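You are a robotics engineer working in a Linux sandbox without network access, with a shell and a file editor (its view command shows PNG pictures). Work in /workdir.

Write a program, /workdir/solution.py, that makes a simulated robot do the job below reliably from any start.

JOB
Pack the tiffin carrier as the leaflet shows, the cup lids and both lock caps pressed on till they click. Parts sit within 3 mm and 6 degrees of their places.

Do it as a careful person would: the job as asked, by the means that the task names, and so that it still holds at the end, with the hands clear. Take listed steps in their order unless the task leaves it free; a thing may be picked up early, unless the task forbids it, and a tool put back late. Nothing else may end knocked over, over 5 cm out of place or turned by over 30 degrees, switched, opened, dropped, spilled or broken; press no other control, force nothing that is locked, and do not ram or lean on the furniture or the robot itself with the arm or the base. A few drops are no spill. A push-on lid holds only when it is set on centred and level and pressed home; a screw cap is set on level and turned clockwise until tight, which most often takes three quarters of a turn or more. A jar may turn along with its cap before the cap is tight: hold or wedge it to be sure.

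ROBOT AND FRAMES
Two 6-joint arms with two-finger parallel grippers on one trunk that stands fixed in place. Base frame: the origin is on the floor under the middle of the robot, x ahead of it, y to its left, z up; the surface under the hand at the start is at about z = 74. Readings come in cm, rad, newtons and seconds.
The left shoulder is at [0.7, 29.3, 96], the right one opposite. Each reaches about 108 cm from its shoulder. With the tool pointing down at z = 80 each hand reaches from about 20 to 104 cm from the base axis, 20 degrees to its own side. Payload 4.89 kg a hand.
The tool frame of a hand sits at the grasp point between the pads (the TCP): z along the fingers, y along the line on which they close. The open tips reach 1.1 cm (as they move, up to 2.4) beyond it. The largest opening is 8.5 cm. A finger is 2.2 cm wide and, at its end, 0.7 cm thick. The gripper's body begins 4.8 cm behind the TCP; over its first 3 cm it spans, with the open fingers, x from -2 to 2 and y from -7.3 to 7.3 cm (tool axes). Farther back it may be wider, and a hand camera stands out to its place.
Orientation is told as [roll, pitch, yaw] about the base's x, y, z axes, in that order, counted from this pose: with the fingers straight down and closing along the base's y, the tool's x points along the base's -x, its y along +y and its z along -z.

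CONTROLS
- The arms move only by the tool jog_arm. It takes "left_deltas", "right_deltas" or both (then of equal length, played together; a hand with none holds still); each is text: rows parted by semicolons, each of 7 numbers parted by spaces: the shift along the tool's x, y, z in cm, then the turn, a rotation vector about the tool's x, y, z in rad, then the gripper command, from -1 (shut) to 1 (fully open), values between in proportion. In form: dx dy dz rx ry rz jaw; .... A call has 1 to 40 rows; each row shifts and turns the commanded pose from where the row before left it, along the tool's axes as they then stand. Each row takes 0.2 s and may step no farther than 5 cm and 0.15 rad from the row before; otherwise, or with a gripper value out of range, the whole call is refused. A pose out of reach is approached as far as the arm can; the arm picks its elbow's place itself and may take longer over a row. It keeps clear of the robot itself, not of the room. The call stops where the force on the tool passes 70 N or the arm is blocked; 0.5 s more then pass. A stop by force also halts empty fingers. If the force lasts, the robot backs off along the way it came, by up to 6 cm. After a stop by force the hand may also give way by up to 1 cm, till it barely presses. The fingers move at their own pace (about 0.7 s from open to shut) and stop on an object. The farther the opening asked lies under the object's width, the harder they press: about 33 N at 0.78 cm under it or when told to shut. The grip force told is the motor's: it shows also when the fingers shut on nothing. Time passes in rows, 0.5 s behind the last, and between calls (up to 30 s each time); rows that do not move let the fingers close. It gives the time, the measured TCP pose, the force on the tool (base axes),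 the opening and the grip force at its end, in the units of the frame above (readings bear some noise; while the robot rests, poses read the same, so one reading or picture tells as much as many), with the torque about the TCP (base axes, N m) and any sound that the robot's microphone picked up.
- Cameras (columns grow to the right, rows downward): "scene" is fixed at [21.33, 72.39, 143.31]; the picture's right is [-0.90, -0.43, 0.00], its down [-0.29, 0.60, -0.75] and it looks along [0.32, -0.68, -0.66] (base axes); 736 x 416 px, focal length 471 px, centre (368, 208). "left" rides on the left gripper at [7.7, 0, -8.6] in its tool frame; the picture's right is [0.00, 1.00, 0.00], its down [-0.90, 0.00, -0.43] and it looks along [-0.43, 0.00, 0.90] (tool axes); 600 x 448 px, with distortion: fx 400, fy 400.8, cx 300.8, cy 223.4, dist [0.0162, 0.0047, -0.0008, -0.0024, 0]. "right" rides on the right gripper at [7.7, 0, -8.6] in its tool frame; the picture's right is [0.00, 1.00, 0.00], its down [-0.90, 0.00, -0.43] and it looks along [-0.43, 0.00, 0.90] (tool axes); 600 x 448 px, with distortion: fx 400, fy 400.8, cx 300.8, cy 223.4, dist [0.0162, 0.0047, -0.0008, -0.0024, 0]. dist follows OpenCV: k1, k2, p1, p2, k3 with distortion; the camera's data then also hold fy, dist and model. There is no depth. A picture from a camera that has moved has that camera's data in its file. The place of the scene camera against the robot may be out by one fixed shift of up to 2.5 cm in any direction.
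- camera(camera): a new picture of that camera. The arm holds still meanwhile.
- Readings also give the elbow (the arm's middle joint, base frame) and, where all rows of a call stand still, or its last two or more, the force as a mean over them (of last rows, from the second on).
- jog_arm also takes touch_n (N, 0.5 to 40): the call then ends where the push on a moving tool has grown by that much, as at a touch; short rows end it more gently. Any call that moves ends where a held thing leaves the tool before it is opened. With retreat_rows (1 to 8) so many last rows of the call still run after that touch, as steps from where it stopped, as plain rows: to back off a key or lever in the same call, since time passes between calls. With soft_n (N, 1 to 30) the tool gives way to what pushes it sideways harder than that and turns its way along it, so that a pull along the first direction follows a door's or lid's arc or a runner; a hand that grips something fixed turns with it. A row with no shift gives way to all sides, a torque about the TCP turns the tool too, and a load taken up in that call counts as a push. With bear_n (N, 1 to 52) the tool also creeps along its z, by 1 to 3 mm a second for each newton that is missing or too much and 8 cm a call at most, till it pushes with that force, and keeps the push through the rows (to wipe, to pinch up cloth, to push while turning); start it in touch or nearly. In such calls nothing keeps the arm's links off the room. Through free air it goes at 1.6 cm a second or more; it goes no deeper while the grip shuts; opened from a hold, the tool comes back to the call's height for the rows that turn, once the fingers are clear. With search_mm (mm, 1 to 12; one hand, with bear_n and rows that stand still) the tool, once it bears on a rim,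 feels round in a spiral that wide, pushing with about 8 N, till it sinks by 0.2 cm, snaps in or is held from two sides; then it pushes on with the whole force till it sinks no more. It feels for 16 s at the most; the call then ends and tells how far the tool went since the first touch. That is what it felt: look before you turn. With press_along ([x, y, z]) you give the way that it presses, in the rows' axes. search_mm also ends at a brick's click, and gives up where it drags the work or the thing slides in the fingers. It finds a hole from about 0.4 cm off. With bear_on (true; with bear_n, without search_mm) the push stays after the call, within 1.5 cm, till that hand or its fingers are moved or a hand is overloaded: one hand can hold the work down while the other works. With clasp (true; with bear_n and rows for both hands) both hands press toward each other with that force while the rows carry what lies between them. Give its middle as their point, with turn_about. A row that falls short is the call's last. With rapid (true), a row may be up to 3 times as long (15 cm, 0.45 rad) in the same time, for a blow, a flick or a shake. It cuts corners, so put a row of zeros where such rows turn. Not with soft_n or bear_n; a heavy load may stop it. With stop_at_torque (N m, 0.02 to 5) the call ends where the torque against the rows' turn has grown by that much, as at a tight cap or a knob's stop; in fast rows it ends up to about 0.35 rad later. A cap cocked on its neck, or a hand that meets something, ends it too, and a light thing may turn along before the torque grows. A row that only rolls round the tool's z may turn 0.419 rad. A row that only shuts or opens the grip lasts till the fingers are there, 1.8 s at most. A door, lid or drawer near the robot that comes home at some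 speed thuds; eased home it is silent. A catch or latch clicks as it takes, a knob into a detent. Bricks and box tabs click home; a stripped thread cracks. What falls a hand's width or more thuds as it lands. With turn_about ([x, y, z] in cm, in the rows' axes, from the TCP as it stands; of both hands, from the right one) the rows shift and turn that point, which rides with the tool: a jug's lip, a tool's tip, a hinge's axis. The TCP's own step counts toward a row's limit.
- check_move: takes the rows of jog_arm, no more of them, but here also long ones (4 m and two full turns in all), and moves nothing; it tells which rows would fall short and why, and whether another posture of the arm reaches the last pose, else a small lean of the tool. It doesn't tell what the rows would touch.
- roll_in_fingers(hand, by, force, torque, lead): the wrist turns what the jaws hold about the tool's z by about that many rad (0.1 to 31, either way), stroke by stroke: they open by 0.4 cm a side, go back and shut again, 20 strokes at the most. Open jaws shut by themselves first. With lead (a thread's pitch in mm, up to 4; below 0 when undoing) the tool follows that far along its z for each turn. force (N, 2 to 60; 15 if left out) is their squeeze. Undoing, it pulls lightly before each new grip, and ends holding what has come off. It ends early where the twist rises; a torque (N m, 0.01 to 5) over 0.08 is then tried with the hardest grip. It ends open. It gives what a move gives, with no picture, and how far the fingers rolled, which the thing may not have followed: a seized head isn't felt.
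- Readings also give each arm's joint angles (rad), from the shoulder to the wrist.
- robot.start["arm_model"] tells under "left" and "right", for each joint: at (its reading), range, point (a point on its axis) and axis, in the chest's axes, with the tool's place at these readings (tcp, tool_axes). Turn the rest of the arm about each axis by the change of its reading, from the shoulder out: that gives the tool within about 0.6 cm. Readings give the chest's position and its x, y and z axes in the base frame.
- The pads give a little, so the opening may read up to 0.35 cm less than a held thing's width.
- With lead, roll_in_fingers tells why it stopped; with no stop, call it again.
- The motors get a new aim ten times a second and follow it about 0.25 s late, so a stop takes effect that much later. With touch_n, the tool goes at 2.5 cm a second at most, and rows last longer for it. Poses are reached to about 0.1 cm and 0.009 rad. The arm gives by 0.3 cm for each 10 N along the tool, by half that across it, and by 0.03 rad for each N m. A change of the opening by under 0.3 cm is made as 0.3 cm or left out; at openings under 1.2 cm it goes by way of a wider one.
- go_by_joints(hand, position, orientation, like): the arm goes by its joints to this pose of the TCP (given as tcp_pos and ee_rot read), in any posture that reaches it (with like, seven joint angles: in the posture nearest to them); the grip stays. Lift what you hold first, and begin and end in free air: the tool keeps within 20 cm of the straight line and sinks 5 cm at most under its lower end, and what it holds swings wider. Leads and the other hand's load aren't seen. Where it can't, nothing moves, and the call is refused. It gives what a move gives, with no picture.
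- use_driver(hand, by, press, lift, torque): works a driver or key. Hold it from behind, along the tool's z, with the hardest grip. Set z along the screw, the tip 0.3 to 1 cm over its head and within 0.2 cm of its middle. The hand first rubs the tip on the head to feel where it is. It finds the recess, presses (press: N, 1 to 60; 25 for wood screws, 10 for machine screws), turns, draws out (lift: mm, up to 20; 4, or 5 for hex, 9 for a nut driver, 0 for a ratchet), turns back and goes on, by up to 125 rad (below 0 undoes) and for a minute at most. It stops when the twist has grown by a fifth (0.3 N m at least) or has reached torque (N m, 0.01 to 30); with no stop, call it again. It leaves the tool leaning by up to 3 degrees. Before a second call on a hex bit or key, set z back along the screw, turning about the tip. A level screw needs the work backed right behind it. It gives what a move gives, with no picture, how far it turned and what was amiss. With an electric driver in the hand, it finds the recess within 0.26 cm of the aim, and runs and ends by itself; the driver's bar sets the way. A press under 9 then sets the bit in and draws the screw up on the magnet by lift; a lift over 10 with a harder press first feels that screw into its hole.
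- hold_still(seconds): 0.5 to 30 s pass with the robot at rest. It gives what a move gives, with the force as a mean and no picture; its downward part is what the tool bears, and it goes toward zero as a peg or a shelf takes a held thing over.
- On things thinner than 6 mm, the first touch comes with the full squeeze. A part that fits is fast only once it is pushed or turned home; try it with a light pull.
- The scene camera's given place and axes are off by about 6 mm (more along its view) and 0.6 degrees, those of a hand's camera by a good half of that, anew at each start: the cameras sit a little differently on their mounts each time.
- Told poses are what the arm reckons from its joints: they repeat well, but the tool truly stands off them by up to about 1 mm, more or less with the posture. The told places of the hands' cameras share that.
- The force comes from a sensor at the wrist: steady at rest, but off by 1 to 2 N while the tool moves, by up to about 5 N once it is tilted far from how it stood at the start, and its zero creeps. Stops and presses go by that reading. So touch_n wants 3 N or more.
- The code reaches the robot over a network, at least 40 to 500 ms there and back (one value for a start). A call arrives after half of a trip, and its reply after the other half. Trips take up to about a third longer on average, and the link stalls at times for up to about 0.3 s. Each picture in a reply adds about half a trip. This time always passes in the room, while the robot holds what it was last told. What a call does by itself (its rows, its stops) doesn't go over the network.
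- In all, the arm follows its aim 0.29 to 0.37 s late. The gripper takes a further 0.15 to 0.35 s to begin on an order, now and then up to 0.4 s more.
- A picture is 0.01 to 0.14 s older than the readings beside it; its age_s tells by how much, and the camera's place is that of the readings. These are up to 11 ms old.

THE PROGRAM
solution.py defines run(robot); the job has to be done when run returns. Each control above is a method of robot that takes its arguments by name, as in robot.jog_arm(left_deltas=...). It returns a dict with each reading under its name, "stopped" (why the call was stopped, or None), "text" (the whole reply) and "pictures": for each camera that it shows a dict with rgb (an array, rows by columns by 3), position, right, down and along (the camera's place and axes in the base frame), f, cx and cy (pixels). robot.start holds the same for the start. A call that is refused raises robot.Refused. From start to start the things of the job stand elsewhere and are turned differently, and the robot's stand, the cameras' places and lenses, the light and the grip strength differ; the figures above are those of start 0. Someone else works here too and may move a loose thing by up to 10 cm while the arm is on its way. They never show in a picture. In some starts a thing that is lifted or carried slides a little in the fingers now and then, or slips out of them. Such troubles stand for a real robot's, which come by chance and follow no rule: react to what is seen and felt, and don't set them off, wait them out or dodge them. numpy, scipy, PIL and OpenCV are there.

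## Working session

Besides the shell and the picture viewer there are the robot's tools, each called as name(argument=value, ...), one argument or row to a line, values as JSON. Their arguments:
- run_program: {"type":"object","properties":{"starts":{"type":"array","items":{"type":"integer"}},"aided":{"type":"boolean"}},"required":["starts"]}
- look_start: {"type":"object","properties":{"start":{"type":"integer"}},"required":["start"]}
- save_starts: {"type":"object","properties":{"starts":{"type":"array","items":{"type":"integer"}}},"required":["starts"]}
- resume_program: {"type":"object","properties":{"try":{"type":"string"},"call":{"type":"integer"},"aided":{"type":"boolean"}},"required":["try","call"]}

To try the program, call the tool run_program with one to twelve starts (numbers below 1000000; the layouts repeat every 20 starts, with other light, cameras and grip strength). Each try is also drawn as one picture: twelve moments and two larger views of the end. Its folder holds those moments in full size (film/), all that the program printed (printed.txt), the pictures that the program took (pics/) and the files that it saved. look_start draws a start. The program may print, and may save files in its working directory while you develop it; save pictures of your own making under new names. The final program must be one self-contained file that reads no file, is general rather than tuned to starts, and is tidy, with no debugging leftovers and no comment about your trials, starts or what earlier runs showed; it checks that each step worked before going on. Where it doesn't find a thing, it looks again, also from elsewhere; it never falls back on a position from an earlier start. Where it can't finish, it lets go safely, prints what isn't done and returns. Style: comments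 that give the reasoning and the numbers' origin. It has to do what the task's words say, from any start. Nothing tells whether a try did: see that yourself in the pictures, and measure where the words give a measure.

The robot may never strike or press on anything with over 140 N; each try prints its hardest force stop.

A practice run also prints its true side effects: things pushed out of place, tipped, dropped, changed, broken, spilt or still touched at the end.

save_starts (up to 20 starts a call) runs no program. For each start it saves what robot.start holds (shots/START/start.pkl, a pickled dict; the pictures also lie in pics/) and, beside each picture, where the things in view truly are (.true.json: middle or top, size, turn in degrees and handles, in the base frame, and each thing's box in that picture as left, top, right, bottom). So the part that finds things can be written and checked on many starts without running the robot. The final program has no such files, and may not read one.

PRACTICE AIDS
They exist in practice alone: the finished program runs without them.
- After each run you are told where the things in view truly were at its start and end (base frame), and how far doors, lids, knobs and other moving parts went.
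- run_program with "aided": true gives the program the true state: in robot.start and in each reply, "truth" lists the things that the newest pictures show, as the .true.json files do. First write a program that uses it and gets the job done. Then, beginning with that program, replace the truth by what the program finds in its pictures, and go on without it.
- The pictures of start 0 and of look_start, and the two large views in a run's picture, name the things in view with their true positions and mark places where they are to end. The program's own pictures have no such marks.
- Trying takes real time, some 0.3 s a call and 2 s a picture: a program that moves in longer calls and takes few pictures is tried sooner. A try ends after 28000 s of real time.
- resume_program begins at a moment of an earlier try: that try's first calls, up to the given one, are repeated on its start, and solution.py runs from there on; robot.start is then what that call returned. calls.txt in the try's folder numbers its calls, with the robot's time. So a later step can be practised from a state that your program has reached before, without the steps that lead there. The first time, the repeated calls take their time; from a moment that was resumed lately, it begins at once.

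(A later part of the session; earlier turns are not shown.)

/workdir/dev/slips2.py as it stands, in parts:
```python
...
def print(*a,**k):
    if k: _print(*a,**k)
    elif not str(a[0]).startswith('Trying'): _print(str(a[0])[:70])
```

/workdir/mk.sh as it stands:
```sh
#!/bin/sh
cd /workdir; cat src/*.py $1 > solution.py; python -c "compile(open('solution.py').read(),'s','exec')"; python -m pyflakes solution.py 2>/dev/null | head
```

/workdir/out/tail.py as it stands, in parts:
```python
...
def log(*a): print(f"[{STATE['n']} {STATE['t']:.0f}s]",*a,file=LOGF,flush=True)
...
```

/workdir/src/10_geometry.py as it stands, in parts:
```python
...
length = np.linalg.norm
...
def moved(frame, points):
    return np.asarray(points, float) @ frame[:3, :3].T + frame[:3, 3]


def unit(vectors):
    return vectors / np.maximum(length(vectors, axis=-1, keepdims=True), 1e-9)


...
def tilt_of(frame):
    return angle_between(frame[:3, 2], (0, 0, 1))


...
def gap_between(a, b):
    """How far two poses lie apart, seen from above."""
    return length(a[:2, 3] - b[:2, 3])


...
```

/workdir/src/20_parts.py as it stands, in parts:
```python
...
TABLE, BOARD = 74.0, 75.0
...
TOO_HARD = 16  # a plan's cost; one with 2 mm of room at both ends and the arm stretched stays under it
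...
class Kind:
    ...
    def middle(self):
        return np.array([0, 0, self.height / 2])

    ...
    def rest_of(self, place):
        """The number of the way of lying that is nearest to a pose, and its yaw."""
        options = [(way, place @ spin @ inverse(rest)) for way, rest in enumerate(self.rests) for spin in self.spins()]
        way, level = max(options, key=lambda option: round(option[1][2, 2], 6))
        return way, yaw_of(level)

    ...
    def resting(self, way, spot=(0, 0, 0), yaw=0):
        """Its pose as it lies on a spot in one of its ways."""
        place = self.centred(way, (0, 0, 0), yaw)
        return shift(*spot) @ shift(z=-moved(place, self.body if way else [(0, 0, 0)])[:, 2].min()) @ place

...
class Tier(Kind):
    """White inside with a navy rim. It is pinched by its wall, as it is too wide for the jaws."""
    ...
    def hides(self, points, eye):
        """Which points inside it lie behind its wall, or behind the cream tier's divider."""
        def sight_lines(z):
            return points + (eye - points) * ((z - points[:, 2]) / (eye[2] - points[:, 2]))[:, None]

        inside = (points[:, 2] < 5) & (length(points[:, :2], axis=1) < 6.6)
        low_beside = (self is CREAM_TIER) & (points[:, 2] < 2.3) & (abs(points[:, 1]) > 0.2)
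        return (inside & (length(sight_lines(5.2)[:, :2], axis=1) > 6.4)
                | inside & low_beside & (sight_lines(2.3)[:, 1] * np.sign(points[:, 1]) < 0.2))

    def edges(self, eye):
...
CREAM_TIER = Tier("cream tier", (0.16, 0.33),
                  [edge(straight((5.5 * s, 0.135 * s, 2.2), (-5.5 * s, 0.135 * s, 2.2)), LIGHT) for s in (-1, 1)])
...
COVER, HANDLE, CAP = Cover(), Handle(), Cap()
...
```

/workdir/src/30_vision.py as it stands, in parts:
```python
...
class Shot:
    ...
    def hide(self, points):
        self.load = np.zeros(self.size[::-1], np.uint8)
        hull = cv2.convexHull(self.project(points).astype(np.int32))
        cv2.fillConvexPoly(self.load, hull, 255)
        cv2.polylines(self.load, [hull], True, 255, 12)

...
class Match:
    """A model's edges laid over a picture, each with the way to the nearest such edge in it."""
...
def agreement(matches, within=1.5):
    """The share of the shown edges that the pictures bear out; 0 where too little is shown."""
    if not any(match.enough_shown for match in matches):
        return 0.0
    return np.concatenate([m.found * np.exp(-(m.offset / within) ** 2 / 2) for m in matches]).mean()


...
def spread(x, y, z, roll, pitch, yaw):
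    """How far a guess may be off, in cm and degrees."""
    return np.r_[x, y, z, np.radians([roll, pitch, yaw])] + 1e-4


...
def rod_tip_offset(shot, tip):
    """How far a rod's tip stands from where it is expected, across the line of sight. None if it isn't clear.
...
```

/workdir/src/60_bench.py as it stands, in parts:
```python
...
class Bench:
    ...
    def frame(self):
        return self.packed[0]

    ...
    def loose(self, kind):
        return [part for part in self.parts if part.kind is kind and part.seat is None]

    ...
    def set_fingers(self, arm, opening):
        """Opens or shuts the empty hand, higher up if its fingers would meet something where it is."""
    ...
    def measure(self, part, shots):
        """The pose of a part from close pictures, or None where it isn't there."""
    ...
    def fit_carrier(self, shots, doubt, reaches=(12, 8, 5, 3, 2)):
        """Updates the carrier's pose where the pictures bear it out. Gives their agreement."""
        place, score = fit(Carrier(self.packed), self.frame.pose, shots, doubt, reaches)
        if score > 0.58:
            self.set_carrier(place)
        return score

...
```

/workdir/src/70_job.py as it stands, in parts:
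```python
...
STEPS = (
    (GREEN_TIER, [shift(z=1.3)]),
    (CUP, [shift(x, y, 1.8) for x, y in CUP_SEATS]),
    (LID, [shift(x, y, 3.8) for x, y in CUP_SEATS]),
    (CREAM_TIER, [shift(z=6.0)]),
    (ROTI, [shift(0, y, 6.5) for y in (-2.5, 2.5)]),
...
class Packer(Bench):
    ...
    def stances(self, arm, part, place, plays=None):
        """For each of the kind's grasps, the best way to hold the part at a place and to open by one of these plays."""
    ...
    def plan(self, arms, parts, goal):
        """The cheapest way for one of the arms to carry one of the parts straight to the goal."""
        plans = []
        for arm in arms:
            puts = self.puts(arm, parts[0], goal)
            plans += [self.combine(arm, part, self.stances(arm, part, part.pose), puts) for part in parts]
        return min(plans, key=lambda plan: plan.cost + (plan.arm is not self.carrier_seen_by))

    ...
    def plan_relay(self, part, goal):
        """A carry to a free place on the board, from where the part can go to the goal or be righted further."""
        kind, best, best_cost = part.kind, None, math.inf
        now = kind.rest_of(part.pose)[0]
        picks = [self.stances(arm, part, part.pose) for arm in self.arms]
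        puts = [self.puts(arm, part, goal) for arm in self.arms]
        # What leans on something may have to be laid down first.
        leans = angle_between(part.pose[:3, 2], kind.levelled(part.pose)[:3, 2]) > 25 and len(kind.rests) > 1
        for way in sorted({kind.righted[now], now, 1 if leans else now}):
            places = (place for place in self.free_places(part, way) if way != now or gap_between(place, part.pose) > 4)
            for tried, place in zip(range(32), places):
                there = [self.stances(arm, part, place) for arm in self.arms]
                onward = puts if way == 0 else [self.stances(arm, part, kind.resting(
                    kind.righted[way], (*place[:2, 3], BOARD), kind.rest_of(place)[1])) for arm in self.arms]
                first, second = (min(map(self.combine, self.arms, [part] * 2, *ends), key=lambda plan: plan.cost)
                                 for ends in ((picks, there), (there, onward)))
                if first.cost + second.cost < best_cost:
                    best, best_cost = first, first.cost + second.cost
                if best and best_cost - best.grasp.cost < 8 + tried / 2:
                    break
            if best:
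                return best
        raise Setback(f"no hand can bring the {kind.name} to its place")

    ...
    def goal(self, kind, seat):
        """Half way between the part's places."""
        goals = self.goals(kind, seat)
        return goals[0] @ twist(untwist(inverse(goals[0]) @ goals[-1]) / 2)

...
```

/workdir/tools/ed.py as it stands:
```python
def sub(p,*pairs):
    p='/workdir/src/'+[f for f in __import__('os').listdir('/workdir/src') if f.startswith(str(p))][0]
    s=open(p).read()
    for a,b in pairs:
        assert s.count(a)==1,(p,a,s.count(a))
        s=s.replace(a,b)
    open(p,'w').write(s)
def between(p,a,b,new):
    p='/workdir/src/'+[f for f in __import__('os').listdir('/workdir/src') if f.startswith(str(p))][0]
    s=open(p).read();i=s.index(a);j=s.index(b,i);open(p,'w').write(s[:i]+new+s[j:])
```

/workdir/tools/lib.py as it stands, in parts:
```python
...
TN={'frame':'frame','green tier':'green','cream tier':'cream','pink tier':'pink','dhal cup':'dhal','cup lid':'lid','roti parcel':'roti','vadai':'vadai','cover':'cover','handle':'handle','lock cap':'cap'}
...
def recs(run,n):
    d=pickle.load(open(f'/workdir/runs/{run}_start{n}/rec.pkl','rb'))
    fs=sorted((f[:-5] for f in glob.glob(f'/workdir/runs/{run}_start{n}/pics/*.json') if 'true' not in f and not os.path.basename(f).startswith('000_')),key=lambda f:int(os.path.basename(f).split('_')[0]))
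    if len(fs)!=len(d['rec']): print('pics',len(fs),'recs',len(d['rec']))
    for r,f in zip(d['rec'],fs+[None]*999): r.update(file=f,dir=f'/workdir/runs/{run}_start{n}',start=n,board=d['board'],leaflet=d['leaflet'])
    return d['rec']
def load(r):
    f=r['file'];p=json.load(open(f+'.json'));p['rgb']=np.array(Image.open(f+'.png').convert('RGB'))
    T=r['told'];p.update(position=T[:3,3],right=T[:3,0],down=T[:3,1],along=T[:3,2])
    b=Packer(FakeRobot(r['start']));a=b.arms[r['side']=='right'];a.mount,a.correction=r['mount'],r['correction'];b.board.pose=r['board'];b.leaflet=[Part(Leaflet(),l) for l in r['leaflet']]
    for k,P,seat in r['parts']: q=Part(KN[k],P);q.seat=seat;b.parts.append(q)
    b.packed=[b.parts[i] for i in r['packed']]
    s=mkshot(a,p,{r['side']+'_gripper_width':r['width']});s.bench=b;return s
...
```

```bash
cd /workdir; export OMP_NUM_THREADS=1 OPENBLAS_NUM_THREADS=1; cat > /tmp/e.py <<'E'
exec(open('tools/ed.py').read())
sub(20,('''        inside = (points[:, 2] < 5) & (length(points[:, :2], axis=1) < 6.6)
        low_beside = (self is CREAM_TIER) & (points[:, 2] < 2.3) & (abs(points[:, 1]) > 0.2)
        return (inside & (length(sight_lines(5.2)[:, :2], axis=1) > 6.4)
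                | inside & low_beside & (sight_lines(2.3)[:, 1] * np.sign(points[:, 1]) < 0.2))
''','''        _, y, z = points.T
        hidden = length(sight_lines(5.2)[:, :2], axis=1) > 6.4
        if self is CREAM_TIER:
            hidden |= (z < 2.3) & (abs(y) > 0.2) & (sight_lines(2.3)[:, 1] * np.sign(y) < 0.2)
        return hidden & (z < 5) & (length(points[:, :2], axis=1) < 6.6)
'''))
sub(70,('''                onward = puts if way == 0 else [self.stances(arm, part, kind.resting(
                    kind.righted[way], (*place[:2, 3], BOARD), kind.rest_of(place)[1])) for arm in self.arms]
                first, second = (min(map(self.combine, self.arms, [part] * 2, *ends), key=lambda plan: plan.cost)
                                 for ends in ((picks, there), (there, onward)))
''','''                first, second = cheapest(picks, there), cheapest(there, puts)
                if way and second.cost > TOO_HARD:
                    righted = kind.resting(kind.righted[way], (*place[:2, 3], BOARD), kind.rest_of(place)[1])
                    second = cheapest(there, [self.stances(arm, part, righted) for arm in self.arms])
'''),
('''        kind, best, best_cost = part.kind, None, math.inf
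        now =''','''        def cheapest(starts, ends):
            return min(map(self.combine, self.arms, [part] * 2, starts, ends), key=lambda plan: plan.cost)

        kind, best, best_cost = part.kind, None, math.inf
        now ='''))
E
python3 /tmp/e.py; cat tools/r1.py; cat > tools/r2.py <<'E'
# measure of food inside tiers, with and without the tier's mask
exec(open('tools/lib.py').read())
import collections
res=collections.defaultdict(list)
for d in sorted(sum([glob.glob(f'runs/{r}_start*') for r in sys.argv[1:]],[])):
    run,n=os.path.basename(d).split('_start');R=recs(run,int(n))
    for a,c in zip(R,R[1:]):
        if not('find' in a['where'] and 'find' in c['where'] and 'view_twice' in c['where'] and c['n']-a['n']==2 and c['file']): continue
        fr=[P for k,P,s in c['parts'] if k=='frame'][0]
        cand=[i for i,(k,P,s) in enumerate(c['parts']) if s is None and k in('roti parcel','vadai','dhal cup','cup lid') and P[2,3]>76.4 and gap_between(P,fr)<6]
        if len(cand)!=1: continue
        S=[load(a),load(c)];b=S[1].bench;S[0].arm=S[1].arm;p=b.parts[cand[0]]
        ts=[t for t in c['truth']+a['truth'] if TN[p.kind.name] in t['name'] and length(p.middle-t['centre'])<1.5];tf=[t for t in c['truth']+a['truth'] if 'frame' in t['name']]
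        if not ts or not tf or ts[0]['tilt']>2: continue
        o=[]
        for m in(0,1):
            if m: P=b.measure(p,S)
            else:
                h=Tier.hides;Tier.hides=lambda s,p,e:np.zeros(len(p),bool);P=b.measure(p,S);Tier.hides=h
            if P is None: o+=[np.nan]*5;print('none',d,c['n'],m);continue
            o+=[*(moved(P,p.kind.middle)-ts[0]['centre']),tilt_of(P),agreement([Match(s,p.kind,P,3) for s in S])]
        b.fit_carrier(S,spread(0.3, 0.3, 0.3, 0, 0, 2));e=moved(b.frame.pose,(0,0,9.45))-tf[0]['centre']
        o=np.array(o);o[:3]-=e;o[5:8]-=e;res[p.kind.name].append(o)
for k,v in res.items():
    v=np.array(v)
    for m in(0,5): print(k,len(v),'mask' if m else 'bare','sd',np.nanstd(v[:,m:m+3],0).round(3),'z',np.nanmean(v[:,m+2]).round(2),'tilted',(v[:,m+3]>3).sum(),'score',np.nanpercentile(v[:,m+4],[0,10,50]))
E
timeout 560 python3 tools/r2.py 041
```

```text
# regression of measure() on all recorded find pairs.  r1.py out.pkl [old.pkl] -- runs...
exec(open('/workdir/tools/lib.py').read())
from multiprocessing import Pool
def pairs(R):
    i=0
    while i<len(R)-1:
        if R[i]['where'][-3:-1]==['find','view_twice'] and R[i+1]['where'][-3:-1]==['find','view_twice']: yield R[i],R[i+1];i+=2
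        else: i+=1
def target(s):
    b=s.bench;P=[p for p in b.parts if p.seat is None]
    return min(P,key=lambda p:length(s.project(p.middle[None])[0]-(300.8,191.3))+3*abs(length(p.middle-s.eye)-p.kind.distance-3))
def one(d):
    run,n=os.path.basename(d).split('_start');n=int(n);out={}
    for r1,r2 in pairs(recs(run,n)):
        if not r2['file']: continue
        s=[load(r1),load(r2)];p=target(s[0]);t0=time.time();P=s[0].bench.measure(p,s);k=p.kind
        T=[t for t in r1['truth']+r2['truth'] if TN[k.name] in t['name']];m=p.middle if P is None else moved(P,k.middle)
        t=min(T,key=lambda t:length(m-t['centre'])) if T else None
        out[run,n,r1['n']]=dict(kind=k.name,P=P,m=m,sc=0 if P is None else agreement([Match(x,k,P,3) for x in s]),t=t,dt=time.time()-t0,way=None if P is None else k.rest_of(P)[0])
    return out
def show(v): return 'None' if v['P'] is None else f"{v['m']} sc {v['sc']:.2f} tilt {tilt_of(v['P']):.0f}"
if __name__=='__main__':
    cv2.setNumThreads(1);a=sys.argv[1:];i=a.index('--');D=[d for r in a[i+1:] for d in sorted(glob.glob(f'/workdir/runs/{r}_start*' if '_' not in r else f'/workdir/runs/{r}'))]
    with Pool(2) as p: O={k:v for o in p.map(one,D,1) for k,v in o.items()}
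    pickle.dump(O,open('/workdir/out/'+a[0],'wb'));print(len(O),'None',sum(v['P'] is None for v in O.values()),'time %.2f max %.1f'%(np.mean([v['dt'] for v in O.values()]),max(v['dt'] for v in O.values())))
    if i>1:
        Q=pickle.load(open('/workdir/out/'+a[1],'rb'))
        for k,v in O.items():
            q=Q.get(k)
            if q and ((v['P'] is None)!=(q['P'] is None) or v['P'] is not None and (length(v['m']-q['m'])>.15 or abs(tilt_of(v['P'])-tilt_of(q['P']))>6)):
                print(k,v['kind'],show(q),'->',show(v),'true',v['t'] and (np.round(v['t']['centre'],2),v['t']['tilt']))
dhal cup 20 bare sd [0.06 0.04 0.03] z -0.05 tilted 0 score [0.81 0.83 0.89]
dhal cup 20 mask sd [0.06 0.04 0.03] z -0.05 tilted 0 score [0.81 0.83 0.89]
cup lid 23 bare sd [0.06 0.05 0.06] z -0.17 tilted 0 score [0.81 0.83 0.85]
cup lid 23 mask sd [0.06 0.04 0.06] z -0.17 tilted 0 score [0.81 0.83 0.85]
roti parcel 56 bare sd [0.06 0.06 0.04] z -0.08 tilted 8 score [0.73 0.82 0.88]
roti parcel 56 mask sd [0.04 0.06 0.05] z -0.08 tilted 0 score [0.73 0.82 0.88]
vadai 114 bare sd [0.05 0.04 0.07] z -0.14 tilted 6 score [0.69 0.77 0.83]
vadai 114 mask sd [0.05 0.04 0.07] z -0.14 tilted 6 score [0.69 0.77 0.83]
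```

```bash
cd /workdir; export OMP_NUM_THREADS=1 OPENBLAS_NUM_THREADS=1; cat > /tmp/a.py <<'E'
exec(open('tools/lib.py').read())
D=pickle.load(open('out/caphov.pkl','rb'));k=0;o=[]
for d in D:
    r=d['r'];s=load(r);b=s.bench;s.hide(moved(s.tool@r['hold'],CAP.body));cap=d['cap']
    tip=min((moved(b.frame.pose,(x,0,18.9)) for x in(-8,8)),key=lambda p:length(p-cap))
    f=rod_tip_offset(s,tip)
    if f is None: o.append((d['name'],round(unit(tip-s.eye)[2],2)))
print(len(D),o)
R=recs('041',262)
r=[r for r in R if r['n']==623][0];s=load(r);b=s.bench;arm=b.arms[1]
b.travel=lambda a,t,**k:print('travel up',t[:3,3]-a.aim[:3,3]);arm.grip=lambda o:print('grip',o)
b.set_fingers(arm,0)
r=[r for r in R if r['n']==655][0];s=load(r);b=s.bench
cap=[p for p in b.loose(CAP) if p.middle[2]>90][0];t=time.time()
print(b.plan_relay(cap,b.goal(CAP,STEPS[-1][1][0])).cost,time.time()-t)
E
timeout 500 python3 /tmp/a.py | sed 's/np.float64//g'; ./mk.sh dev/trace.py
```

```text
68 [('034_225_579', (-0.75)), ('034_227_640', (-0.91)), ('034_229_632', (-0.77)), ('035_223_585', (-0.96)), ('035_223_621', (-0.43)), ('035_233_653', (-0.1)), ('035_237_626', (-0.99)), ('035_238_702', (-0.29)), ('035_239_529', (-0.45)), ('041_263_608', (-0.96)), ('041_263_682', (-0.76)), ('041_265_635', (-0.77)), ('041_266_641', (-0.99)), ('041_269_595', (-0.99))]
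travel up [0. 0. 3.]
grip 0
8.412839913652833 62.75452184677124
```

run_program(
  starts=[262,264,266,277,280,291,292,293,294,295,298,299],
  aided=true,
)

```text
start 262: the program ran to its end; ended at 2020 s after 702 calls; force stops 0; side effects: none; picture: runs/042_start262/film.png
truly, at the start (base frame, cm): tiffin frame middle [82.5, -7.8, 84.4], turned 173.0 degrees; green tiffin tier middle [90.2, 35.2, 77.5], turned -89.0 degrees; cream tiffin tier middle [88.5, 9.0, 77.6], turned 0.0 degrees; pink tiffin tier middle [88.5, -28.0, 77.6], turned 0.0 degrees; dhal cup middle [76.6, 33.3, 76.5], turned 26.0 degrees; dhal cup middle [77.2, 21.0, 76.5], turned 116.0 degrees; roti parcel middle [66.7, 6.0, 76.6], turned 57.0 degrees; roti parcel middle [75.7, 9.0, 76.6], turned -90.0 degrees; vadai fritter middle [68.0, -25.5, 76.1], turned -90.0 degrees; vadai fritter middle [73.9, -25.8, 76.1], turned 89.0 degrees; vadai fritter middle [96.7, -48.2, 76.1], turned -55.0 degrees; vadai fritter middle [67.9, -49.5, 76.1], turned 77.0 degrees; tiffin cover middle [84.7, -44.4, 76.6], turned 90.0 degrees; tiffin handle middle [69.5, -9.5, 78.8], turned -90.0 degrees; orange cup lid middle [64.3, 39.3, 74.8], turned 166.0 degrees; orange cup lid middle [68.0, 24.0, 75.8], turned 170.0 degrees
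truly, at the end (base frame, cm): tiffin frame middle [82.5, -7.8, 84.4], turned 173.0 degrees; green tiffin tier middle [82.6, -7.8, 78.9], turned 173.0 degrees; cream tiffin tier middle [82.6, -7.8, 83.6], turned -7.0 degrees; pink tiffin tier middle [82.5, -7.8, 88.3], turned -7.0 degrees; tiffin cover middle [82.5, -7.8, 92.0], turned 104.0 degrees; tiffin handle middle [82.4, -7.8, 94.2], turned 173.0 degrees; brass lock cap middle [90.5, -8.7, 93.6], turned 155.0 degrees; brass lock cap middle [74.6, -6.9, 93.6], turned 143.0 degrees
The tiffin carrier is packed.

start 264: the program ran to its end; ended at 1532 s after 617 calls; force stops 0; side effects: none; picture: runs/042_start264/film.png
truly, at the start (base frame, cm): tiffin frame middle [77.5, -6.1, 84.4], turned -10.0 degrees; green tiffin tier middle [86.5, 33.4, 77.6], turned 140.0 degrees; cream tiffin tier middle [83.5, 14.0, 77.6], turned 0.0 degrees; pink tiffin tier middle [83.5, -23.0, 77.6], turned 0.0 degrees; dhal cup middle [70.5, 35.0, 76.5], turned -90.0 degrees; dhal cup middle [69.9, 47.2, 75.5], turned 106.0 degrees; roti parcel middle [64.0, 17.1, 76.6], turned 83.0 degrees; roti parcel middle [70.7, 14.0, 76.6], turned -90.0 degrees; vadai fritter middle [58.5, -2.0, 75.7], turned -136.0 degrees; vadai fritter middle [57.4, -40.2, 75.1], turned 92.0 degrees; vadai fritter middle [60.5, -20.7, 76.1], turned -113.0 degrees; vadai fritter middle [58.5, -30.2, 75.7], turned -71.0 degrees; tiffin cover middle [84.5, -40.3, 76.6], turned -90.0 degrees; tiffin handle middle [64.5, -4.5, 78.8], turned -90.0 degrees; orange cup lid middle [58.4, 34.4, 75.5], turned 178.0 degrees; orange cup lid middle [68.5, 27.9, 75.8], turned 176.0 degrees
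truly, at the end (base frame, cm): tiffin frame middle [77.5, -6.1, 84.4], turned -10.0 degrees; green tiffin tier middle [77.5, -6.0, 78.9], turned 170.0 degrees; cream tiffin tier middle [77.6, -6.0, 83.6], turned -10.0 degrees; pink tiffin tier middle [77.5, -6.1, 88.3], turned -10.0 degrees; roti parcel middle [77.0, -8.6, 83.1], turned -10.0 degrees; roti parcel middle [78.0, -3.6, 83.1], turned -11.0 degrees; tiffin cover middle [77.5, -6.1, 92.0], turned -57.0 degrees; tiffin handle middle [77.4, -6.1, 94.2], turned -10.0 degrees; brass lock cap middle [85.4, -7.5, 93.6], turned -85.0 degrees; brass lock cap middle [69.6, -4.6, 93.6], turned -174.0 degrees
The tiffin carrier is packed.

start 266: the program ran to its end; ended at 1719 s after 687 calls; force stops 0; side effects: none; picture: runs/042_start266/film.png
truly, at the start (base frame, cm): tiffin frame middle [79.5, 5.5, 84.4], turned -90.0 degrees; green tiffin tier middle [85.5, 43.6, 77.6], turned 53.0 degrees; cream tiffin tier middle [83.5, 24.0, 77.6], turned 0.0 degrees; pink tiffin tier middle [83.5, -13.0, 77.6], turned 0.0 degrees; dhal cup middle [63.4, 33.7, 76.5], turned 6.0 degrees; dhal cup middle [70.5, 36.5, 76.5], turned -90.0 degrees; roti parcel middle [63.5, 24.0, 76.6], turned -90.0 degrees; roti parcel middle [70.7, 24.0, 76.6], turned -90.0 degrees; vadai fritter middle [58.4, -23.2, 75.6], turned -86.0 degrees; vadai fritter middle [60.2, -33.2, 76.1], turned 160.0 degrees; vadai fritter middle [59.8, 6.3, 76.1], turned -96.0 degrees; vadai fritter middle [57.4, -4.3, 75.1], turned 37.0 degrees; tiffin cover middle [84.5, -30.3, 76.6], turned -90.0 degrees; tiffin handle middle [64.5, 5.5, 78.8], turned -90.0 degrees; orange cup lid middle [67.5, 48.4, 75.8], turned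 85.0 degrees; orange cup lid middle [66.1, 58.2, 74.8], turned 83.0 degrees
truly, at the end (base frame, cm): tiffin frame middle [72.8, 1.7, 84.4], turned -89.0 degrees; green tiffin tier middle [72.9, 1.8, 78.9], turned -89.0 degrees; cream tiffin tier middle [72.9, 1.8, 83.6], turned -89.0 degrees; pink tiffin tier middle [73.0, 1.7, 88.3], turned -89.0 degrees; roti parcel middle [70.4, 1.7, 83.1], turned -89.0 degrees; roti parcel middle [75.4, 1.7, 83.1], turned 90.0 degrees; vadai fritter middle [75.5, 4.3, 87.3], turned -44.0 degrees; vadai fritter middle [70.4, -1.1, 87.3], turned -150.0 degrees; vadai fritter middle [75.7, -0.9, 87.3], turned -162.0 degrees; vadai fritter middle [70.2, 4.4, 87.3], turned -8.0 degrees; tiffin cover middle [72.9, 1.7, 92.0], turned -55.0 degrees; tiffin handle middle [72.8, 1.8, 94.2], turned -89.0 degrees; brass lock cap middle [72.9, -6.3, 93.6], turned -118.0 degrees; brass lock cap middle [72.8, 9.7, 93.6], turned 100.0 degrees
Trying again: the vadai does not sit right.
The tiffin carrier is packed.

start 277: the program ran to its end; ended at 1755 s after 684 calls; force stops 0; side effects: none; picture: runs/042_start277/film.png
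truly, at the start (base frame, cm): tiffin frame middle [80.8, 10.0, 84.4], turned -90.0 degrees; green tiffin tier middle [91.8, 51.3, 77.6], turned -80.0 degrees; cream tiffin tier middle [84.8, 28.5, 77.6], turned 0.0 degrees; pink tiffin tier middle [84.9, -8.5, 77.6], turned 0.0 degrees; dhal cup middle [71.7, 49.4, 76.5], turned -90.0 degrees; dhal cup middle [71.7, 40.9, 76.5], turned -90.0 degrees; roti parcel middle [64.8, 28.4, 76.6], turned -90.0 degrees; roti parcel middle [72.0, 28.4, 76.6], turned -90.0 degrees; vadai fritter middle [72.2, -6.1, 76.1], turned 7.0 degrees; vadai fritter middle [67.4, -16.5, 76.1], turned -18.0 degrees; vadai fritter middle [75.6, -27.0, 76.1], turned 4.0 degrees; vadai fritter middle [58.1, 1.5, 75.1], turned 38.0 degrees; tiffin cover middle [86.0, -25.8, 76.6], turned -90.0 degrees; tiffin handle middle [65.8, 9.9, 78.8], turned -90.0 degrees; orange cup lid middle [70.4, 63.0, 74.8], turned 180.0 degrees; orange cup lid middle [61.0, 37.9, 75.8], turned 109.0 degrees
truly, at the end (base frame, cm): tiffin frame middle [80.8, 10.0, 84.4], turned -90.0 degrees; green tiffin tier middle [80.9, 10.0, 78.9], turned -90.0 degrees; cream tiffin tier middle [80.8, 9.9, 83.6], turned 90.0 degrees; pink tiffin tier middle [80.9, 9.9, 88.3], turned -90.0 degrees; tiffin cover middle [80.9, 9.9, 92.0], turned -67.0 degrees; tiffin handle middle [80.9, 9.9, 94.2], turned -90.0 degrees; brass lock cap middle [80.8, 18.0, 93.6], turned 73.0 degrees
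Trying again: the roti parcel is no longer under the hand.
Trying again: the roti parcel was not where it was expected.
The tiffin carrier is packed.

start 280: the program ran to its end; ended at 1746 s after 675 calls; force stops 0; side effects: none; picture: runs/042_start280/film.png
truly, at the start (base frame, cm): tiffin frame middle [69.5, -9.5, 84.4], turned -90.0 degrees; green tiffin tier middle [75.8, 35.0, 77.6], turned -22.0 degrees; cream tiffin tier middle [73.5, 9.0, 77.6], turned 0.0 degrees; pink tiffin tier middle [73.5, -28.0, 77.6], turned 0.0 degrees; dhal cup middle [60.5, 30.0, 76.5], turned -90.0 degrees; dhal cup middle [60.5, 21.5, 76.5], turned -90.0 degrees; roti parcel middle [57.5, 7.3, 76.6], turned 105.0 degrees; roti parcel middle [58.1, 43.8, 75.6], turned -123.0 degrees; vadai fritter middle [47.4, -25.7, 75.1], turned -90.0 degrees; vadai fritter middle [48.3, -41.0, 75.6], turned 12.0 degrees; vadai fritter middle [54.8, -25.1, 76.1], turned 36.0 degrees; vadai fritter middle [56.0, -40.7, 76.1], turned 155.0 degrees; tiffin cover middle [74.5, -45.3, 76.6], turned -90.0 degrees; tiffin handle middle [54.5, -9.5, 78.8], turned -90.0 degrees; orange cup lid middle [53.3, 30.0, 75.8], turned -90.0 degrees; orange cup lid middle [53.3, 21.0, 75.8], turned -90.0 degrees
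truly, at the end (base frame, cm): tiffin frame middle [69.5, -9.5, 84.4], turned -90.0 degrees; green tiffin tier middle [69.5, -9.4, 78.9], turned -90.0 degrees; cream tiffin tier middle [69.5, -9.6, 83.6], turned 90.0 degrees; pink tiffin tier middle [69.5, -9.6, 88.3], turned 90.0 degrees; roti parcel middle [72.0, -9.5, 83.1], turned -91.0 degrees; roti parcel middle [67.1, -9.4, 83.1], turned 90.0 degrees; vadai fritter middle [72.1, -6.9, 87.3], turned -44.0 degrees; vadai fritter middle [66.8, -12.2, 87.3], turned 80.0 degrees; vadai fritter middle [72.1, -12.2, 87.3], turned 123.0 degrees; tiffin cover middle [69.4, -9.5, 92.0], turned -64.0 degrees; tiffin handle middle [69.4, -9.5, 94.2], turned -90.0 degrees; brass lock cap middle [69.5, -1.5, 93.6], turned 136.0 degrees; brass lock cap middle [69.5, -17.5, 93.6], turned -121.0 degrees
Trying again: the cup lid slipped out of the fingers.
Trying again: the roti parcel slipped out of the fingers.
The tiffin carrier is packed.

start 291: the program ran to its end; ended at 2383 s after 821 calls; force stops 0; side effects: none; picture: runs/042_start291/film.png
truly, at the start (base frame, cm): tiffin frame middle [69.7, -4.3, 84.4], turned -90.0 degrees; green tiffin tier middle [76.5, 35.3, 77.6], turned -104.0 degrees; cream tiffin tier middle [73.6, 14.2, 77.6], turned 0.0 degrees; pink tiffin tier middle [73.8, -22.8, 77.6], turned 0.0 degrees; dhal cup middle [61.2, 36.2, 76.5], turned 17.0 degrees; dhal cup middle [60.5, 26.7, 76.5], turned -90.0 degrees; roti parcel middle [50.6, 9.9, 76.6], turned -21.0 degrees; roti parcel middle [51.1, 20.1, 76.6], turned -45.0 degrees; vadai fritter middle [50.5, -23.1, 76.1], turned -77.0 degrees; vadai fritter middle [62.5, -37.1, 76.1], turned -115.0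 degrees; vadai fritter middle [51.8, -37.5, 76.1], turned 135.0 degrees; vadai fritter middle [81.1, -11.7, 76.1], turned -156.0 degrees; tiffin cover middle [75.0, -40.0, 76.6], turned -90.0 degrees; tiffin handle middle [54.7, -4.4, 78.8], turned -90.0 degrees; orange cup lid middle [53.3, 38.2, 75.8], turned -80.0 degrees; orange cup lid middle [48.5, -1.9, 75.5], turned 87.0 degrees
truly, at the end (base frame, cm): tiffin frame middle [69.7, -4.3, 84.4], turned -90.0 degrees; green tiffin tier middle [69.8, -4.3, 78.9], turned 90.0 degrees; cream tiffin tier middle [69.7, -4.4, 83.6], turned 90.0 degrees; pink tiffin tier middle [69.7, -4.3, 88.3], turned 90.0 degrees; tiffin cover middle [69.8, -4.2, 92.0], turned -61.0 degrees; tiffin handle middle [69.7, -4.3, 94.2], turned -90.0 degrees; brass lock cap middle [69.7, 3.7, 93.6], turned -67.0 degrees; brass lock cap middle [69.8, -12.3, 93.6], turned -133.0 degrees
Trying again: the pink tier is no longer under the hand.
Trying again: the pink tier was not where it was expected.
Trying again: the vadai is not in the fingers.
Trying again: the lock cap was not where it was expected.
Trying again: the lock cap slipped out of the fingers.
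The tiffin carrier is packed.

start 292: the program ran to its end; ended at 1510 s after 608 calls; force stops 0; side effects: none; picture: runs/042_start292/film.png
truly, at the start (base frame, cm): tiffin frame middle [72.1, -4.6, 84.4], turned -157.0 degrees; green tiffin tier middle [73.5, 31.0, 77.6], turned 0.0 degrees; cream tiffin tier middle [73.5, 14.0, 77.6], turned 0.0 degrees; pink tiffin tier middle [73.5, -23.0, 77.6], turned 0.0 degrees; dhal cup middle [54.0, 46.9, 75.5], turned 31.0 degrees; dhal cup middle [59.5, 31.5, 76.5], turned -80.0 degrees; roti parcel middle [52.6, 17.2, 76.6], turned -156.0 degrees; roti parcel middle [60.7, 14.0, 76.6], turned -90.0 degrees; vadai fritter middle [48.5, -23.8, 75.7], turned -64.0 degrees; vadai fritter middle [63.1, -40.8, 76.1], turned 157.0 degrees; vadai fritter middle [56.9, -19.1, 76.1], turned 179.0 degrees; vadai fritter middle [47.3, -7.1, 75.1], turned -100.0 degrees; tiffin cover middle [74.5, -40.3, 76.6], turned -90.0 degrees; tiffin handle middle [54.5, -4.5, 78.8], turned -90.0 degrees; orange cup lid middle [66.2, 47.7, 74.8], turned -96.0 degrees; orange cup lid middle [49.9, 29.6, 75.8], turned -49.0 degrees
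truly, at the end (base frame, cm): tiffin frame middle [72.1, -4.6, 84.4], turned -157.0 degrees; green tiffin tier middle [72.2, -4.6, 78.9], turned 23.0 degrees; cream tiffin tier middle [72.1, -4.5, 83.6], turned 23.0 degrees; pink tiffin tier middle [72.1, -4.7, 88.3], turned 23.0 degrees; tiffin cover middle [72.2, -4.6, 92.0], turned -50.0 degrees; tiffin handle middle [72.1, -4.5, 94.2], turned -157.0 degrees; brass lock cap middle [64.8, -7.8, 93.6], turned -154.0 degrees; brass lock cap middle [79.5, -1.4, 93.6], turned 64.0 degrees
The tiffin carrier is packed.

start 293: the program ran to its end; ended at 2117 s after 721 calls; force stops 0; side effects: none; picture: runs/042_start293/film.png
truly, at the start (base frame, cm): tiffin frame middle [79.5, 5.5, 84.4], turned -90.0 degrees; green tiffin tier middle [83.5, 41.0, 77.6], turned 0.0 degrees; cream tiffin tier middle [83.5, 24.0, 77.6], turned 0.0 degrees; pink tiffin tier middle [83.5, -13.0, 77.6], turned 0.0 degrees; dhal cup middle [70.5, 45.0, 76.5], turned -90.0 degrees; dhal cup middle [71.8, 54.9, 75.5], turned 47.0 degrees; roti parcel middle [57.6, 26.2, 76.1], turned 92.0 degrees; roti parcel middle [70.7, 24.0, 76.6], turned -90.0 degrees; vadai fritter middle [70.1, -22.9, 76.1], turned -86.0 degrees; vadai fritter middle [70.0, -8.1, 76.1], turned 65.0 degrees; vadai fritter middle [58.7, 13.8, 75.7], turned -92.0 degrees; vadai fritter middle [62.0, -24.1, 76.1], turned -74.0 degrees; tiffin cover middle [84.5, -30.3, 76.6], turned -90.0 degrees; tiffin handle middle [64.5, 5.5, 78.8], turned -90.0 degrees; orange cup lid middle [63.2, 51.8, 75.3], turned 97.0 degrees; orange cup lid middle [63.4, 40.5, 75.8], turned 0.0 degrees
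truly, at the end (base frame, cm): tiffin frame middle [79.6, 5.6, 84.4], turned -89.0 degrees; green tiffin tier middle [79.5, 5.6, 78.9], turned 91.0 degrees; cream tiffin tier middle [79.5, 5.6, 83.6], turned 91.0 degrees; pink tiffin tier middle [79.6, 5.7, 88.3], turned -89.0 degrees; tiffin cover middle [79.5, 5.6, 92.0], turned -57.0 degrees; tiffin handle middle [79.6, 5.6, 94.2], turned -89.0 degrees; brass lock cap middle [79.7, -2.4, 93.6], turned -115.0 degrees; brass lock cap middle [79.5, 13.6, 93.6], turned 99.0 degrees
Trying again: no hand can bring the cup lid to its place.
Trying again: no hand can bring the cup lid to its place.
Trying again: no hand can bring the cup lid to its place.
Trying again: no hand can bring the cup lid to its place.
Trying again: no hand can bring the cup lid to its place.
Trying again: no hand can bring the cup lid to its place.
Trying again: the cover was not where it was expected.
The tiffin carrier is packed.

start 294: the program ran to its end; ended at 1849 s after 696 calls; force stops 0; side effects: none; picture: runs/042_start294/film.png
truly, at the start (base frame, cm): tiffin frame middle [79.5, 0.5, 84.4], turned -90.0 degrees; green tiffin tier middle [87.2, 43.3, 77.6], turned 107.0 degrees; cream tiffin tier middle [83.5, 19.0, 77.6], turned 0.0 degrees; pink tiffin tier middle [83.5, -18.0, 77.6], turned 0.0 degrees; dhal cup middle [70.5, 40.0, 76.5], turned -90.0 degrees; dhal cup middle [70.5, 31.5, 76.5], turned -90.0 degrees; roti parcel middle [60.5, 24.1, 76.6], turned -153.0 degrees; roti parcel middle [70.7, 19.0, 76.6], turned -90.0 degrees; vadai fritter middle [58.0, -29.9, 75.5], turned 40.0 degrees; vadai fritter middle [59.9, 4.7, 76.1], turned 95.0 degrees; vadai fritter middle [59.6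, -13.8, 76.1], turned -165.0 degrees; vadai fritter middle [66.5, -27.4, 76.1], turned -8.0 degrees; tiffin cover middle [81.2, -36.8, 76.6], turned -63.0 degrees; tiffin handle middle [64.5, 0.5, 78.8], turned -90.0 degrees; orange cup lid middle [63.2, 33.6, 75.8], turned -73.0 degrees; orange cup lid middle [66.0, 54.8, 74.8], turned -6.0 degrees
truly, at the end (base frame, cm): tiffin frame middle [79.5, 0.5, 84.4], turned -90.0 degrees; green tiffin tier middle [79.5, 0.6, 78.9], turned 90.0 degrees; cream tiffin tier middle [79.5, 0.5, 83.6], turned 90.0 degrees; pink tiffin tier middle [79.6, 0.6, 88.3], turned -90.0 degrees; tiffin cover middle [79.5, 0.6, 92.0], turned -47.0 degrees; tiffin handle middle [79.6, 0.6, 94.2], turned -90.0 degrees; brass lock cap middle [79.5, 8.5, 93.6], turned 121.0 degrees
Trying again: the cup lid is no longer under the hand.
Trying again: the cup lid was not where it was expected.
The tiffin carrier is packed.

start 295: the program ran to its end; ended at 1705 s after 668 calls; force stops 0; side effects: none; picture: runs/042_start295/film.png
truly, at the start (base frame, cm): tiffin frame middle [79.5, -4.5, 84.4], turned -90.0 degrees; green tiffin tier middle [86.9, 34.1, 77.6], turned -12.0 degrees; cream tiffin tier middle [83.5, 14.0, 77.6], turned 0.0 degrees; pink tiffin tier middle [83.5, -23.0, 77.6], turned 0.0 degrees; dhal cup middle [70.5, 35.0, 76.5], turned -90.0 degrees; dhal cup middle [70.5, 26.5, 76.5], turned -90.0 degrees; roti parcel middle [61.4, 16.0, 76.6], turned -138.0 degrees; roti parcel middle [62.3, 46.4, 75.6], turned 9.0 degrees; vadai fritter middle [63.0, -20.5, 76.1], turned -90.0 degrees; vadai fritter middle [58.5, -29.3, 75.7], turned 12.0 degrees; vadai fritter middle [70.2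, -20.5, 76.1], turned -90.0 degrees; vadai fritter middle [73.1, -36.6, 76.1], turned -33.0 degrees; tiffin cover middle [84.5, -40.3, 76.6], turned -90.0 degrees; tiffin handle middle [64.5, -4.5, 78.8], turned -90.0 degrees; orange cup lid middle [71.5, 45.7, 74.8], turned -94.0 degrees; orange cup lid middle [63.3, 26.0, 75.8], turned -90.0 degrees
truly, at the end (base frame, cm): tiffin frame middle [79.5, -4.5, 84.4], turned -90.0 degrees; green tiffin tier middle [79.4, -4.4, 78.9], turned -90.0 degrees; cream tiffin tier middle [79.5, -4.5, 83.6], turned 90.0 degrees; pink tiffin tier middle [79.5, -4.4, 88.3], turned -89.0 degrees; roti parcel middle [82.2, -4.5, 83.1], turned -89.0 degrees; roti parcel middle [77.0, -4.7, 83.1], turned 90.0 degrees; tiffin handle middle [79.5, -4.5, 94.2], turned -89.0 degrees
Trying again: the dhal cup was not where it was expected.
Trying again: the vadai does not sit right.
The tiffin carrier is packed.

start 298: the program ran to its end; ended at 2132 s after 814 calls; force stops 0; side effects: none; picture: runs/042_start298/film.png
truly, at the start (base frame, cm): tiffin frame middle [74.5, 10.5, 84.4], turned -90.0 degrees; green tiffin tier middle [83.0, 53.7, 77.6], turned 22.0 degrees; cream tiffin tier middle [78.5, 29.0, 77.6], turned 0.0 degrees; pink tiffin tier middle [78.5, -8.0, 77.6], turned 0.0 degrees; dhal cup middle [65.5, 50.0, 76.5], turned -90.0 degrees; dhal cup middle [65.5, 41.5, 76.5], turned -90.0 degrees; roti parcel middle [55.9, 27.3, 76.6], turned -29.0 degrees; roti parcel middle [64.3, 58.7, 75.6], turned 158.0 degrees; vadai fritter middle [52.8, -9.7, 75.5], turned 116.0 degrees; vadai fritter middle [63.8, -29.2, 76.1], turned 150.0 degrees; vadai fritter middle [52.8, -25.5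, 75.5], turned 89.0 degrees; vadai fritter middle [53.1, 5.2, 75.6], turned 119.0 degrees; tiffin cover middle [79.5, -25.3, 76.6], turned -90.0 degrees; tiffin handle middle [59.5, 10.5, 78.8], turned -90.0 degrees; orange cup lid middle [58.3, 50.0, 75.8], turned -90.0 degrees; orange cup lid middle [58.3, 41.0, 75.8], turned -90.0 degrees
truly, at the end (base frame, cm): tiffin frame middle [74.5, 10.5, 84.4], turned -90.0 degrees; green tiffin tier middle [74.6, 10.5, 78.9], turned -90.0 degrees; cream tiffin tier middle [74.4, 10.4, 83.6], turned -90.0 degrees; pink tiffin tier middle [74.5, 10.5, 88.3], turned -89.0 degrees; tiffin cover middle [74.6, 10.5, 92.0], turned -64.0 degrees; tiffin handle middle [74.5, 10.6, 94.2], turned -89.0 degrees; brass lock cap middle [74.5, 2.5, 93.6], turned -130.0 degrees; brass lock cap middle [74.5, 18.5, 93.6], turned 148.0 degrees
Trying again: the cup lid was not where it was expected.
Trying again: the cup lid was not where it was expected.
Trying again: the vadai does not sit right.
The tiffin carrier is packed.

start 299: the program ran to its end; ended at 2288 s after 792 calls; force stops 0; side effects: none; picture: runs/042_start299/film.png
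truly, at the start (base frame, cm): tiffin frame middle [64.5, 10.5, 84.4], turned -90.0 degrees; green tiffin tier middle [74.3, 53.2, 77.6], turned -81.0 degrees; cream tiffin tier middle [75.5, 29.1, 77.6], turned 178.0 degrees; pink tiffin tier middle [68.5, -8.0, 77.6], turned 0.0 degrees; dhal cup middle [43.1, 22.9, 76.1], turned 155.0 degrees; dhal cup middle [61.3, 44.7, 76.5], turned 29.0 degrees; roti parcel middle [62.1, 56.6, 76.3], turned 84.0 degrees; roti parcel middle [57.9, 24.4, 76.6], turned -2.0 degrees; vadai fritter middle [46.7, -21.2, 76.1], turned -122.0 degrees; vadai fritter middle [50.5, -2.9, 76.1], turned 158.0 degrees; vadai fritter middle [43.5, 14.5, 75.7], turned 72.0 degrees; vadai fritter middle [57.2, -25.1, 76.1], turned -1.0 degrees; tiffin cover middle [69.5, -25.3, 76.6], turned -90.0 degrees; tiffin handle middle [49.5, 10.5, 78.8], turned -90.0 degrees; orange cup lid middle [46.2, 54.3, 75.5], turned -21.0 degrees; orange cup lid middle [57.2, 36.5, 75.8], turned 100.0 degrees
truly, at the end (base frame, cm): tiffin frame middle [64.5, 10.5, 84.4], turned -90.0 degrees; green tiffin tier middle [64.6, 10.5, 78.9], turned 90.0 degrees; cream tiffin tier middle [64.6, 10.5, 83.6], turned 90.0 degrees; pink tiffin tier middle [64.5, 10.6, 88.3], turned -90.0 degrees; tiffin cover middle [64.5, 10.5, 92.0], turned -56.0 degrees; tiffin handle middle [64.6, 10.5, 94.2], turned -91.0 degrees; brass lock cap middle [64.5, 2.5, 93.6], turned -112.0 degrees; brass lock cap middle [64.5, 18.5, 93.6], turned 154.0 degrees
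Trying again: the dhal cup slipped out of the fingers.
Trying again: the lock cap does not go into its place.
The tiffin carrier is packed.
```

```bash
cd /workdir; export OMP_NUM_THREADS=1 OPENBLAS_NUM_THREADS=1; cp -r src bak/src_042; python3 tools/fe.py 042 | cut -c1-200; python3 tools/c1.py 042 | sed 's/array//g' | cut -c1-200; python3 tools/v6.py roti 042; cat > lk.sh <<'E'
#!/bin/sh
# lk.sh run start FROMPATTERN TOPATTERN [width]
awk -v a="ATTEMPT $3" -v b="ATTEMPT $4" 'index($0,a){f=1} index($0,b){f=0} f' /workdir/runs/$1_start$2/log.txt | sed -e 's/the force on the tool changed by as much as was asked; the *c* *o*/touch /' -e "s/jog {'touch_n': 4.0} stopped in //" -e 's/ hand)//' -e 's/  */ /g' -e 's/\[ /[/g' -e 's/ \]/]/g' -e 's/ None tcp/ tcp/' -e 's/the commanded pose is now the measured one//' | cut -c1-${5:-150}
E
chmod +x lk.sh; ./lk.sh 042 293 "cup lid" cream | grep -v "carrier\|jog" | head -60
```

```text
dhal 24 frame mean 0.12 [0.18 0.19 0.21 0.21 0.21 0.23] host mean 0.08 [0.13 0.13 0.13 0.15 0.16 0.17] []
roti 24 frame mean 0.10 [0.13 0.14 0.16 0.18 0.2  0.23] host mean 0.12 [0.15 0.2  0.21 0.23 0.23 0.24] []
vadai 48 frame mean 0.13 [0.22 0.22 0.23 0.24 0.25 0.3 ] host mean 0.12 [0.2  0.21 0.21 0.22 0.23 0.24] ['042/295']
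green 12 frame mean 0.11 [0.1  0.1  0.1  0.1  0.14 0.14] host mean 0.11 [0.1  0.1  0.1  0.1  0.14 0.14] []
cream 12 frame mean 0.09 [0.1  0.1  0.1  0.14 0.14 0.14] host mean 0.09 [0.1  0.1  0.1  0.14 0.14 0.14] []
pink 12 frame mean 0.08 [0.1  0.1  0.1  0.14 0.14 0.2 ] host mean 0.08 [0.1  0.1  0.1  0.14 0.14 0.2 ] []
cover 12 frame mean 0.07 [0.1  0.1  0.1  0.1  0.14 0.14] host mean 0.07 [0.1  0.1  0.1  0.1  0.14 0.14] []
handle 12 frame mean 0.08 [0.1  0.1  0.1  0.1  0.14 0.14] host mean 0.08 [0.1  0.1  0.1  0.1  0.14 0.14] []
[((20, 1), 1), ((40, 0), 10), ((40, 1), 6), ((50, 0), 6), ((60, 0), 1), ((60, 1), 2)] 26
042 first 12 mean [ 0.   -0.01  0.01] sd [0.05 0.04 0.03]
042 second 12 mean [-0.02 -0.02 -0.05] sd [0.09 0.06 0.04]
[131 393s] ATTEMPT cup lid [0. -3.29 3.8]
[135 405s] measure cup lid [63.06 51.73 75.11] sc 0.88 tilt 9 err[-0.14 -0.07 -0.19] tilt 9/11
[135 405s] carry left cost 2.6 g0.0 pick 0.6/7.20 put 2.1/6.50 lean 9,0 to [82.53 5.62 78.58]
[142 427s] picked w 5.81 gf 19.4
[144 437s] hold [-0. -0.03 0.07][-0. -0. -0.] sc 0.67 was err[-0.1 -0.06 -0.32] tilt 0/2 now err[-0.09 -0.09 -0.39] tilt 0/2
[146 445s] row 22 (left: touch tcp [82.64, 5.55, 80.87] F [0.0, -0.6, 0.9] w 5.81
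[146 445s] left 0.26
[154 464s] measure cup lid [82.57 5.56 79.33] sc 0.86 tilt 0 err[-0.03 -0.04 -0.37] tilt 0/0
[154 464s] sits True [-0.03 -0. -0.06]
[154 464s] press
[158 477s] row 9 (left: touch tcp [82.59, 5.55, 82.83] F [0.0, -0.6, 1.0] w 2.05
[158 477s] left 0.90
[163 488s] ATTEMPT cup lid [0. 3.29 3.8]
[168 501s] measure cup lid [63.3 40.42 75.42] sc 0.85 tilt 0 err[-0.1 -0.08 -0.38] tilt 0/0
[168 501s] plan_relay
[168 501s] ! plan_relay no hand can bring the cup lid to its place
[168 501s] ! attempt no hand can bring the cup lid to its place
[168 501s] ATTEMPT cup lid [0. 3.29 3.8]
[172 538s] measure cup lid [63.29 40.46 75.47] sc 0.85 tilt 0 err[-0.11 -0.04 -0.33] tilt 0/0
[172 538s] plan_relay
[172 538s] ! plan_relay no hand can bring the cup lid to its place
[172 538s] ! attempt no hand can bring the cup lid to its place
[172 538s] ATTEMPT cup lid [0. 3.29 3.8]
[176 574s] measure cup lid [63.27 40.42 75.47] sc 0.89 tilt 0 err[-0.13 -0.08 -0.33] tilt 0/0
[176 574s] plan_relay
[176 574s] ! plan_relay no hand can bring the cup lid to its place
[176 574s] ! attempt no hand can bring the cup lid to its place
[176 574s] ATTEMPT cup lid [0. 3.29 3.8]
[180 611s] measure cup lid [63.28 40.45 75.47] sc 0.84 tilt 0 err[-0.12 -0.05 -0.33] tilt 0/0
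[180 611s] plan_relay
[180 611s] ! plan_relay no hand can bring the cup lid to its place
[180 611s] ! attempt no hand can bring the cup lid to its place
[180 611s] ATTEMPT cup lid [0. 3.29 3.8]
[184 648s] measure cup lid [63.29 40.45 75.45] sc 0.88 tilt 0 err[-0.11 -0.05 -0.35] tilt 0/0
[184 648s] plan_relay
[184 648s] ! plan_relay no hand can bring the cup lid to its place
[184 648s] ! attempt no hand can bring the cup lid to its place
[184 648s] ATTEMPT cup lid [0. 3.29 3.8]
[188 684s] measure cup lid [63.29 40.44 75.48] sc 0.81 tilt 0 err[-0.11 -0.06 -0.32] tilt 0/0
[188 684s] plan_relay
[188 684s] ! plan_relay no hand can bring the cup lid to its place
[188 684s] ! attempt no hand can bring the cup lid to its place
[188 684s] ATTEMPT cup lid [0. 3.29 3.8]
[192 717s] measure cup lid [63.3 40.44 75.52] sc 0.83 tilt 0 err[-0.1 -0.06 -0.28] tilt 0/0
[192 717s] ATTEMPT cup lid [0. 3.29 3.8]
[200 740s] measure cup lid [63.24 40.45 75.5] sc 0.83 tilt 0 err[-0.16 -0.05 -0.3] tilt 0/0
[200 740s] carry left cost 3.7 g0.0 pick 1.8/7.20 put 1.9/6.50 lean 0,0 to [76. 5.59 78.6]
[207 760s] picked w 5.71 gf 19.2
[209 768s] hold [-0.01 0.02 -0.05][0. 0. 0.] sc 0.61 was err[-0.15 -0.06 -0.31] tilt 1/0 now err[-0.15 -0.04 -0.26] tilt 1/0
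[211 775s] row 21 (left: touch tcp [76.02, 5.5, 80.89] F [0.1, -0.5, 1.6] w 5.71
[211 775s] left 0.34
[219 797s] measure cup lid [75.93 5.49 79.32] sc 0.83 tilt 0 err[-0.17 -0.01 -0.38] tilt 0/0
[219 797s] sits True [-0.02 0.11 -0.05]
[219 797s] press
[223 812s] row 9 (left: touch tcp [76.03, 5.5, 82.83] F [0.2, -0.5, 0.8] w 2.01
[223 812s] left 0.90
```

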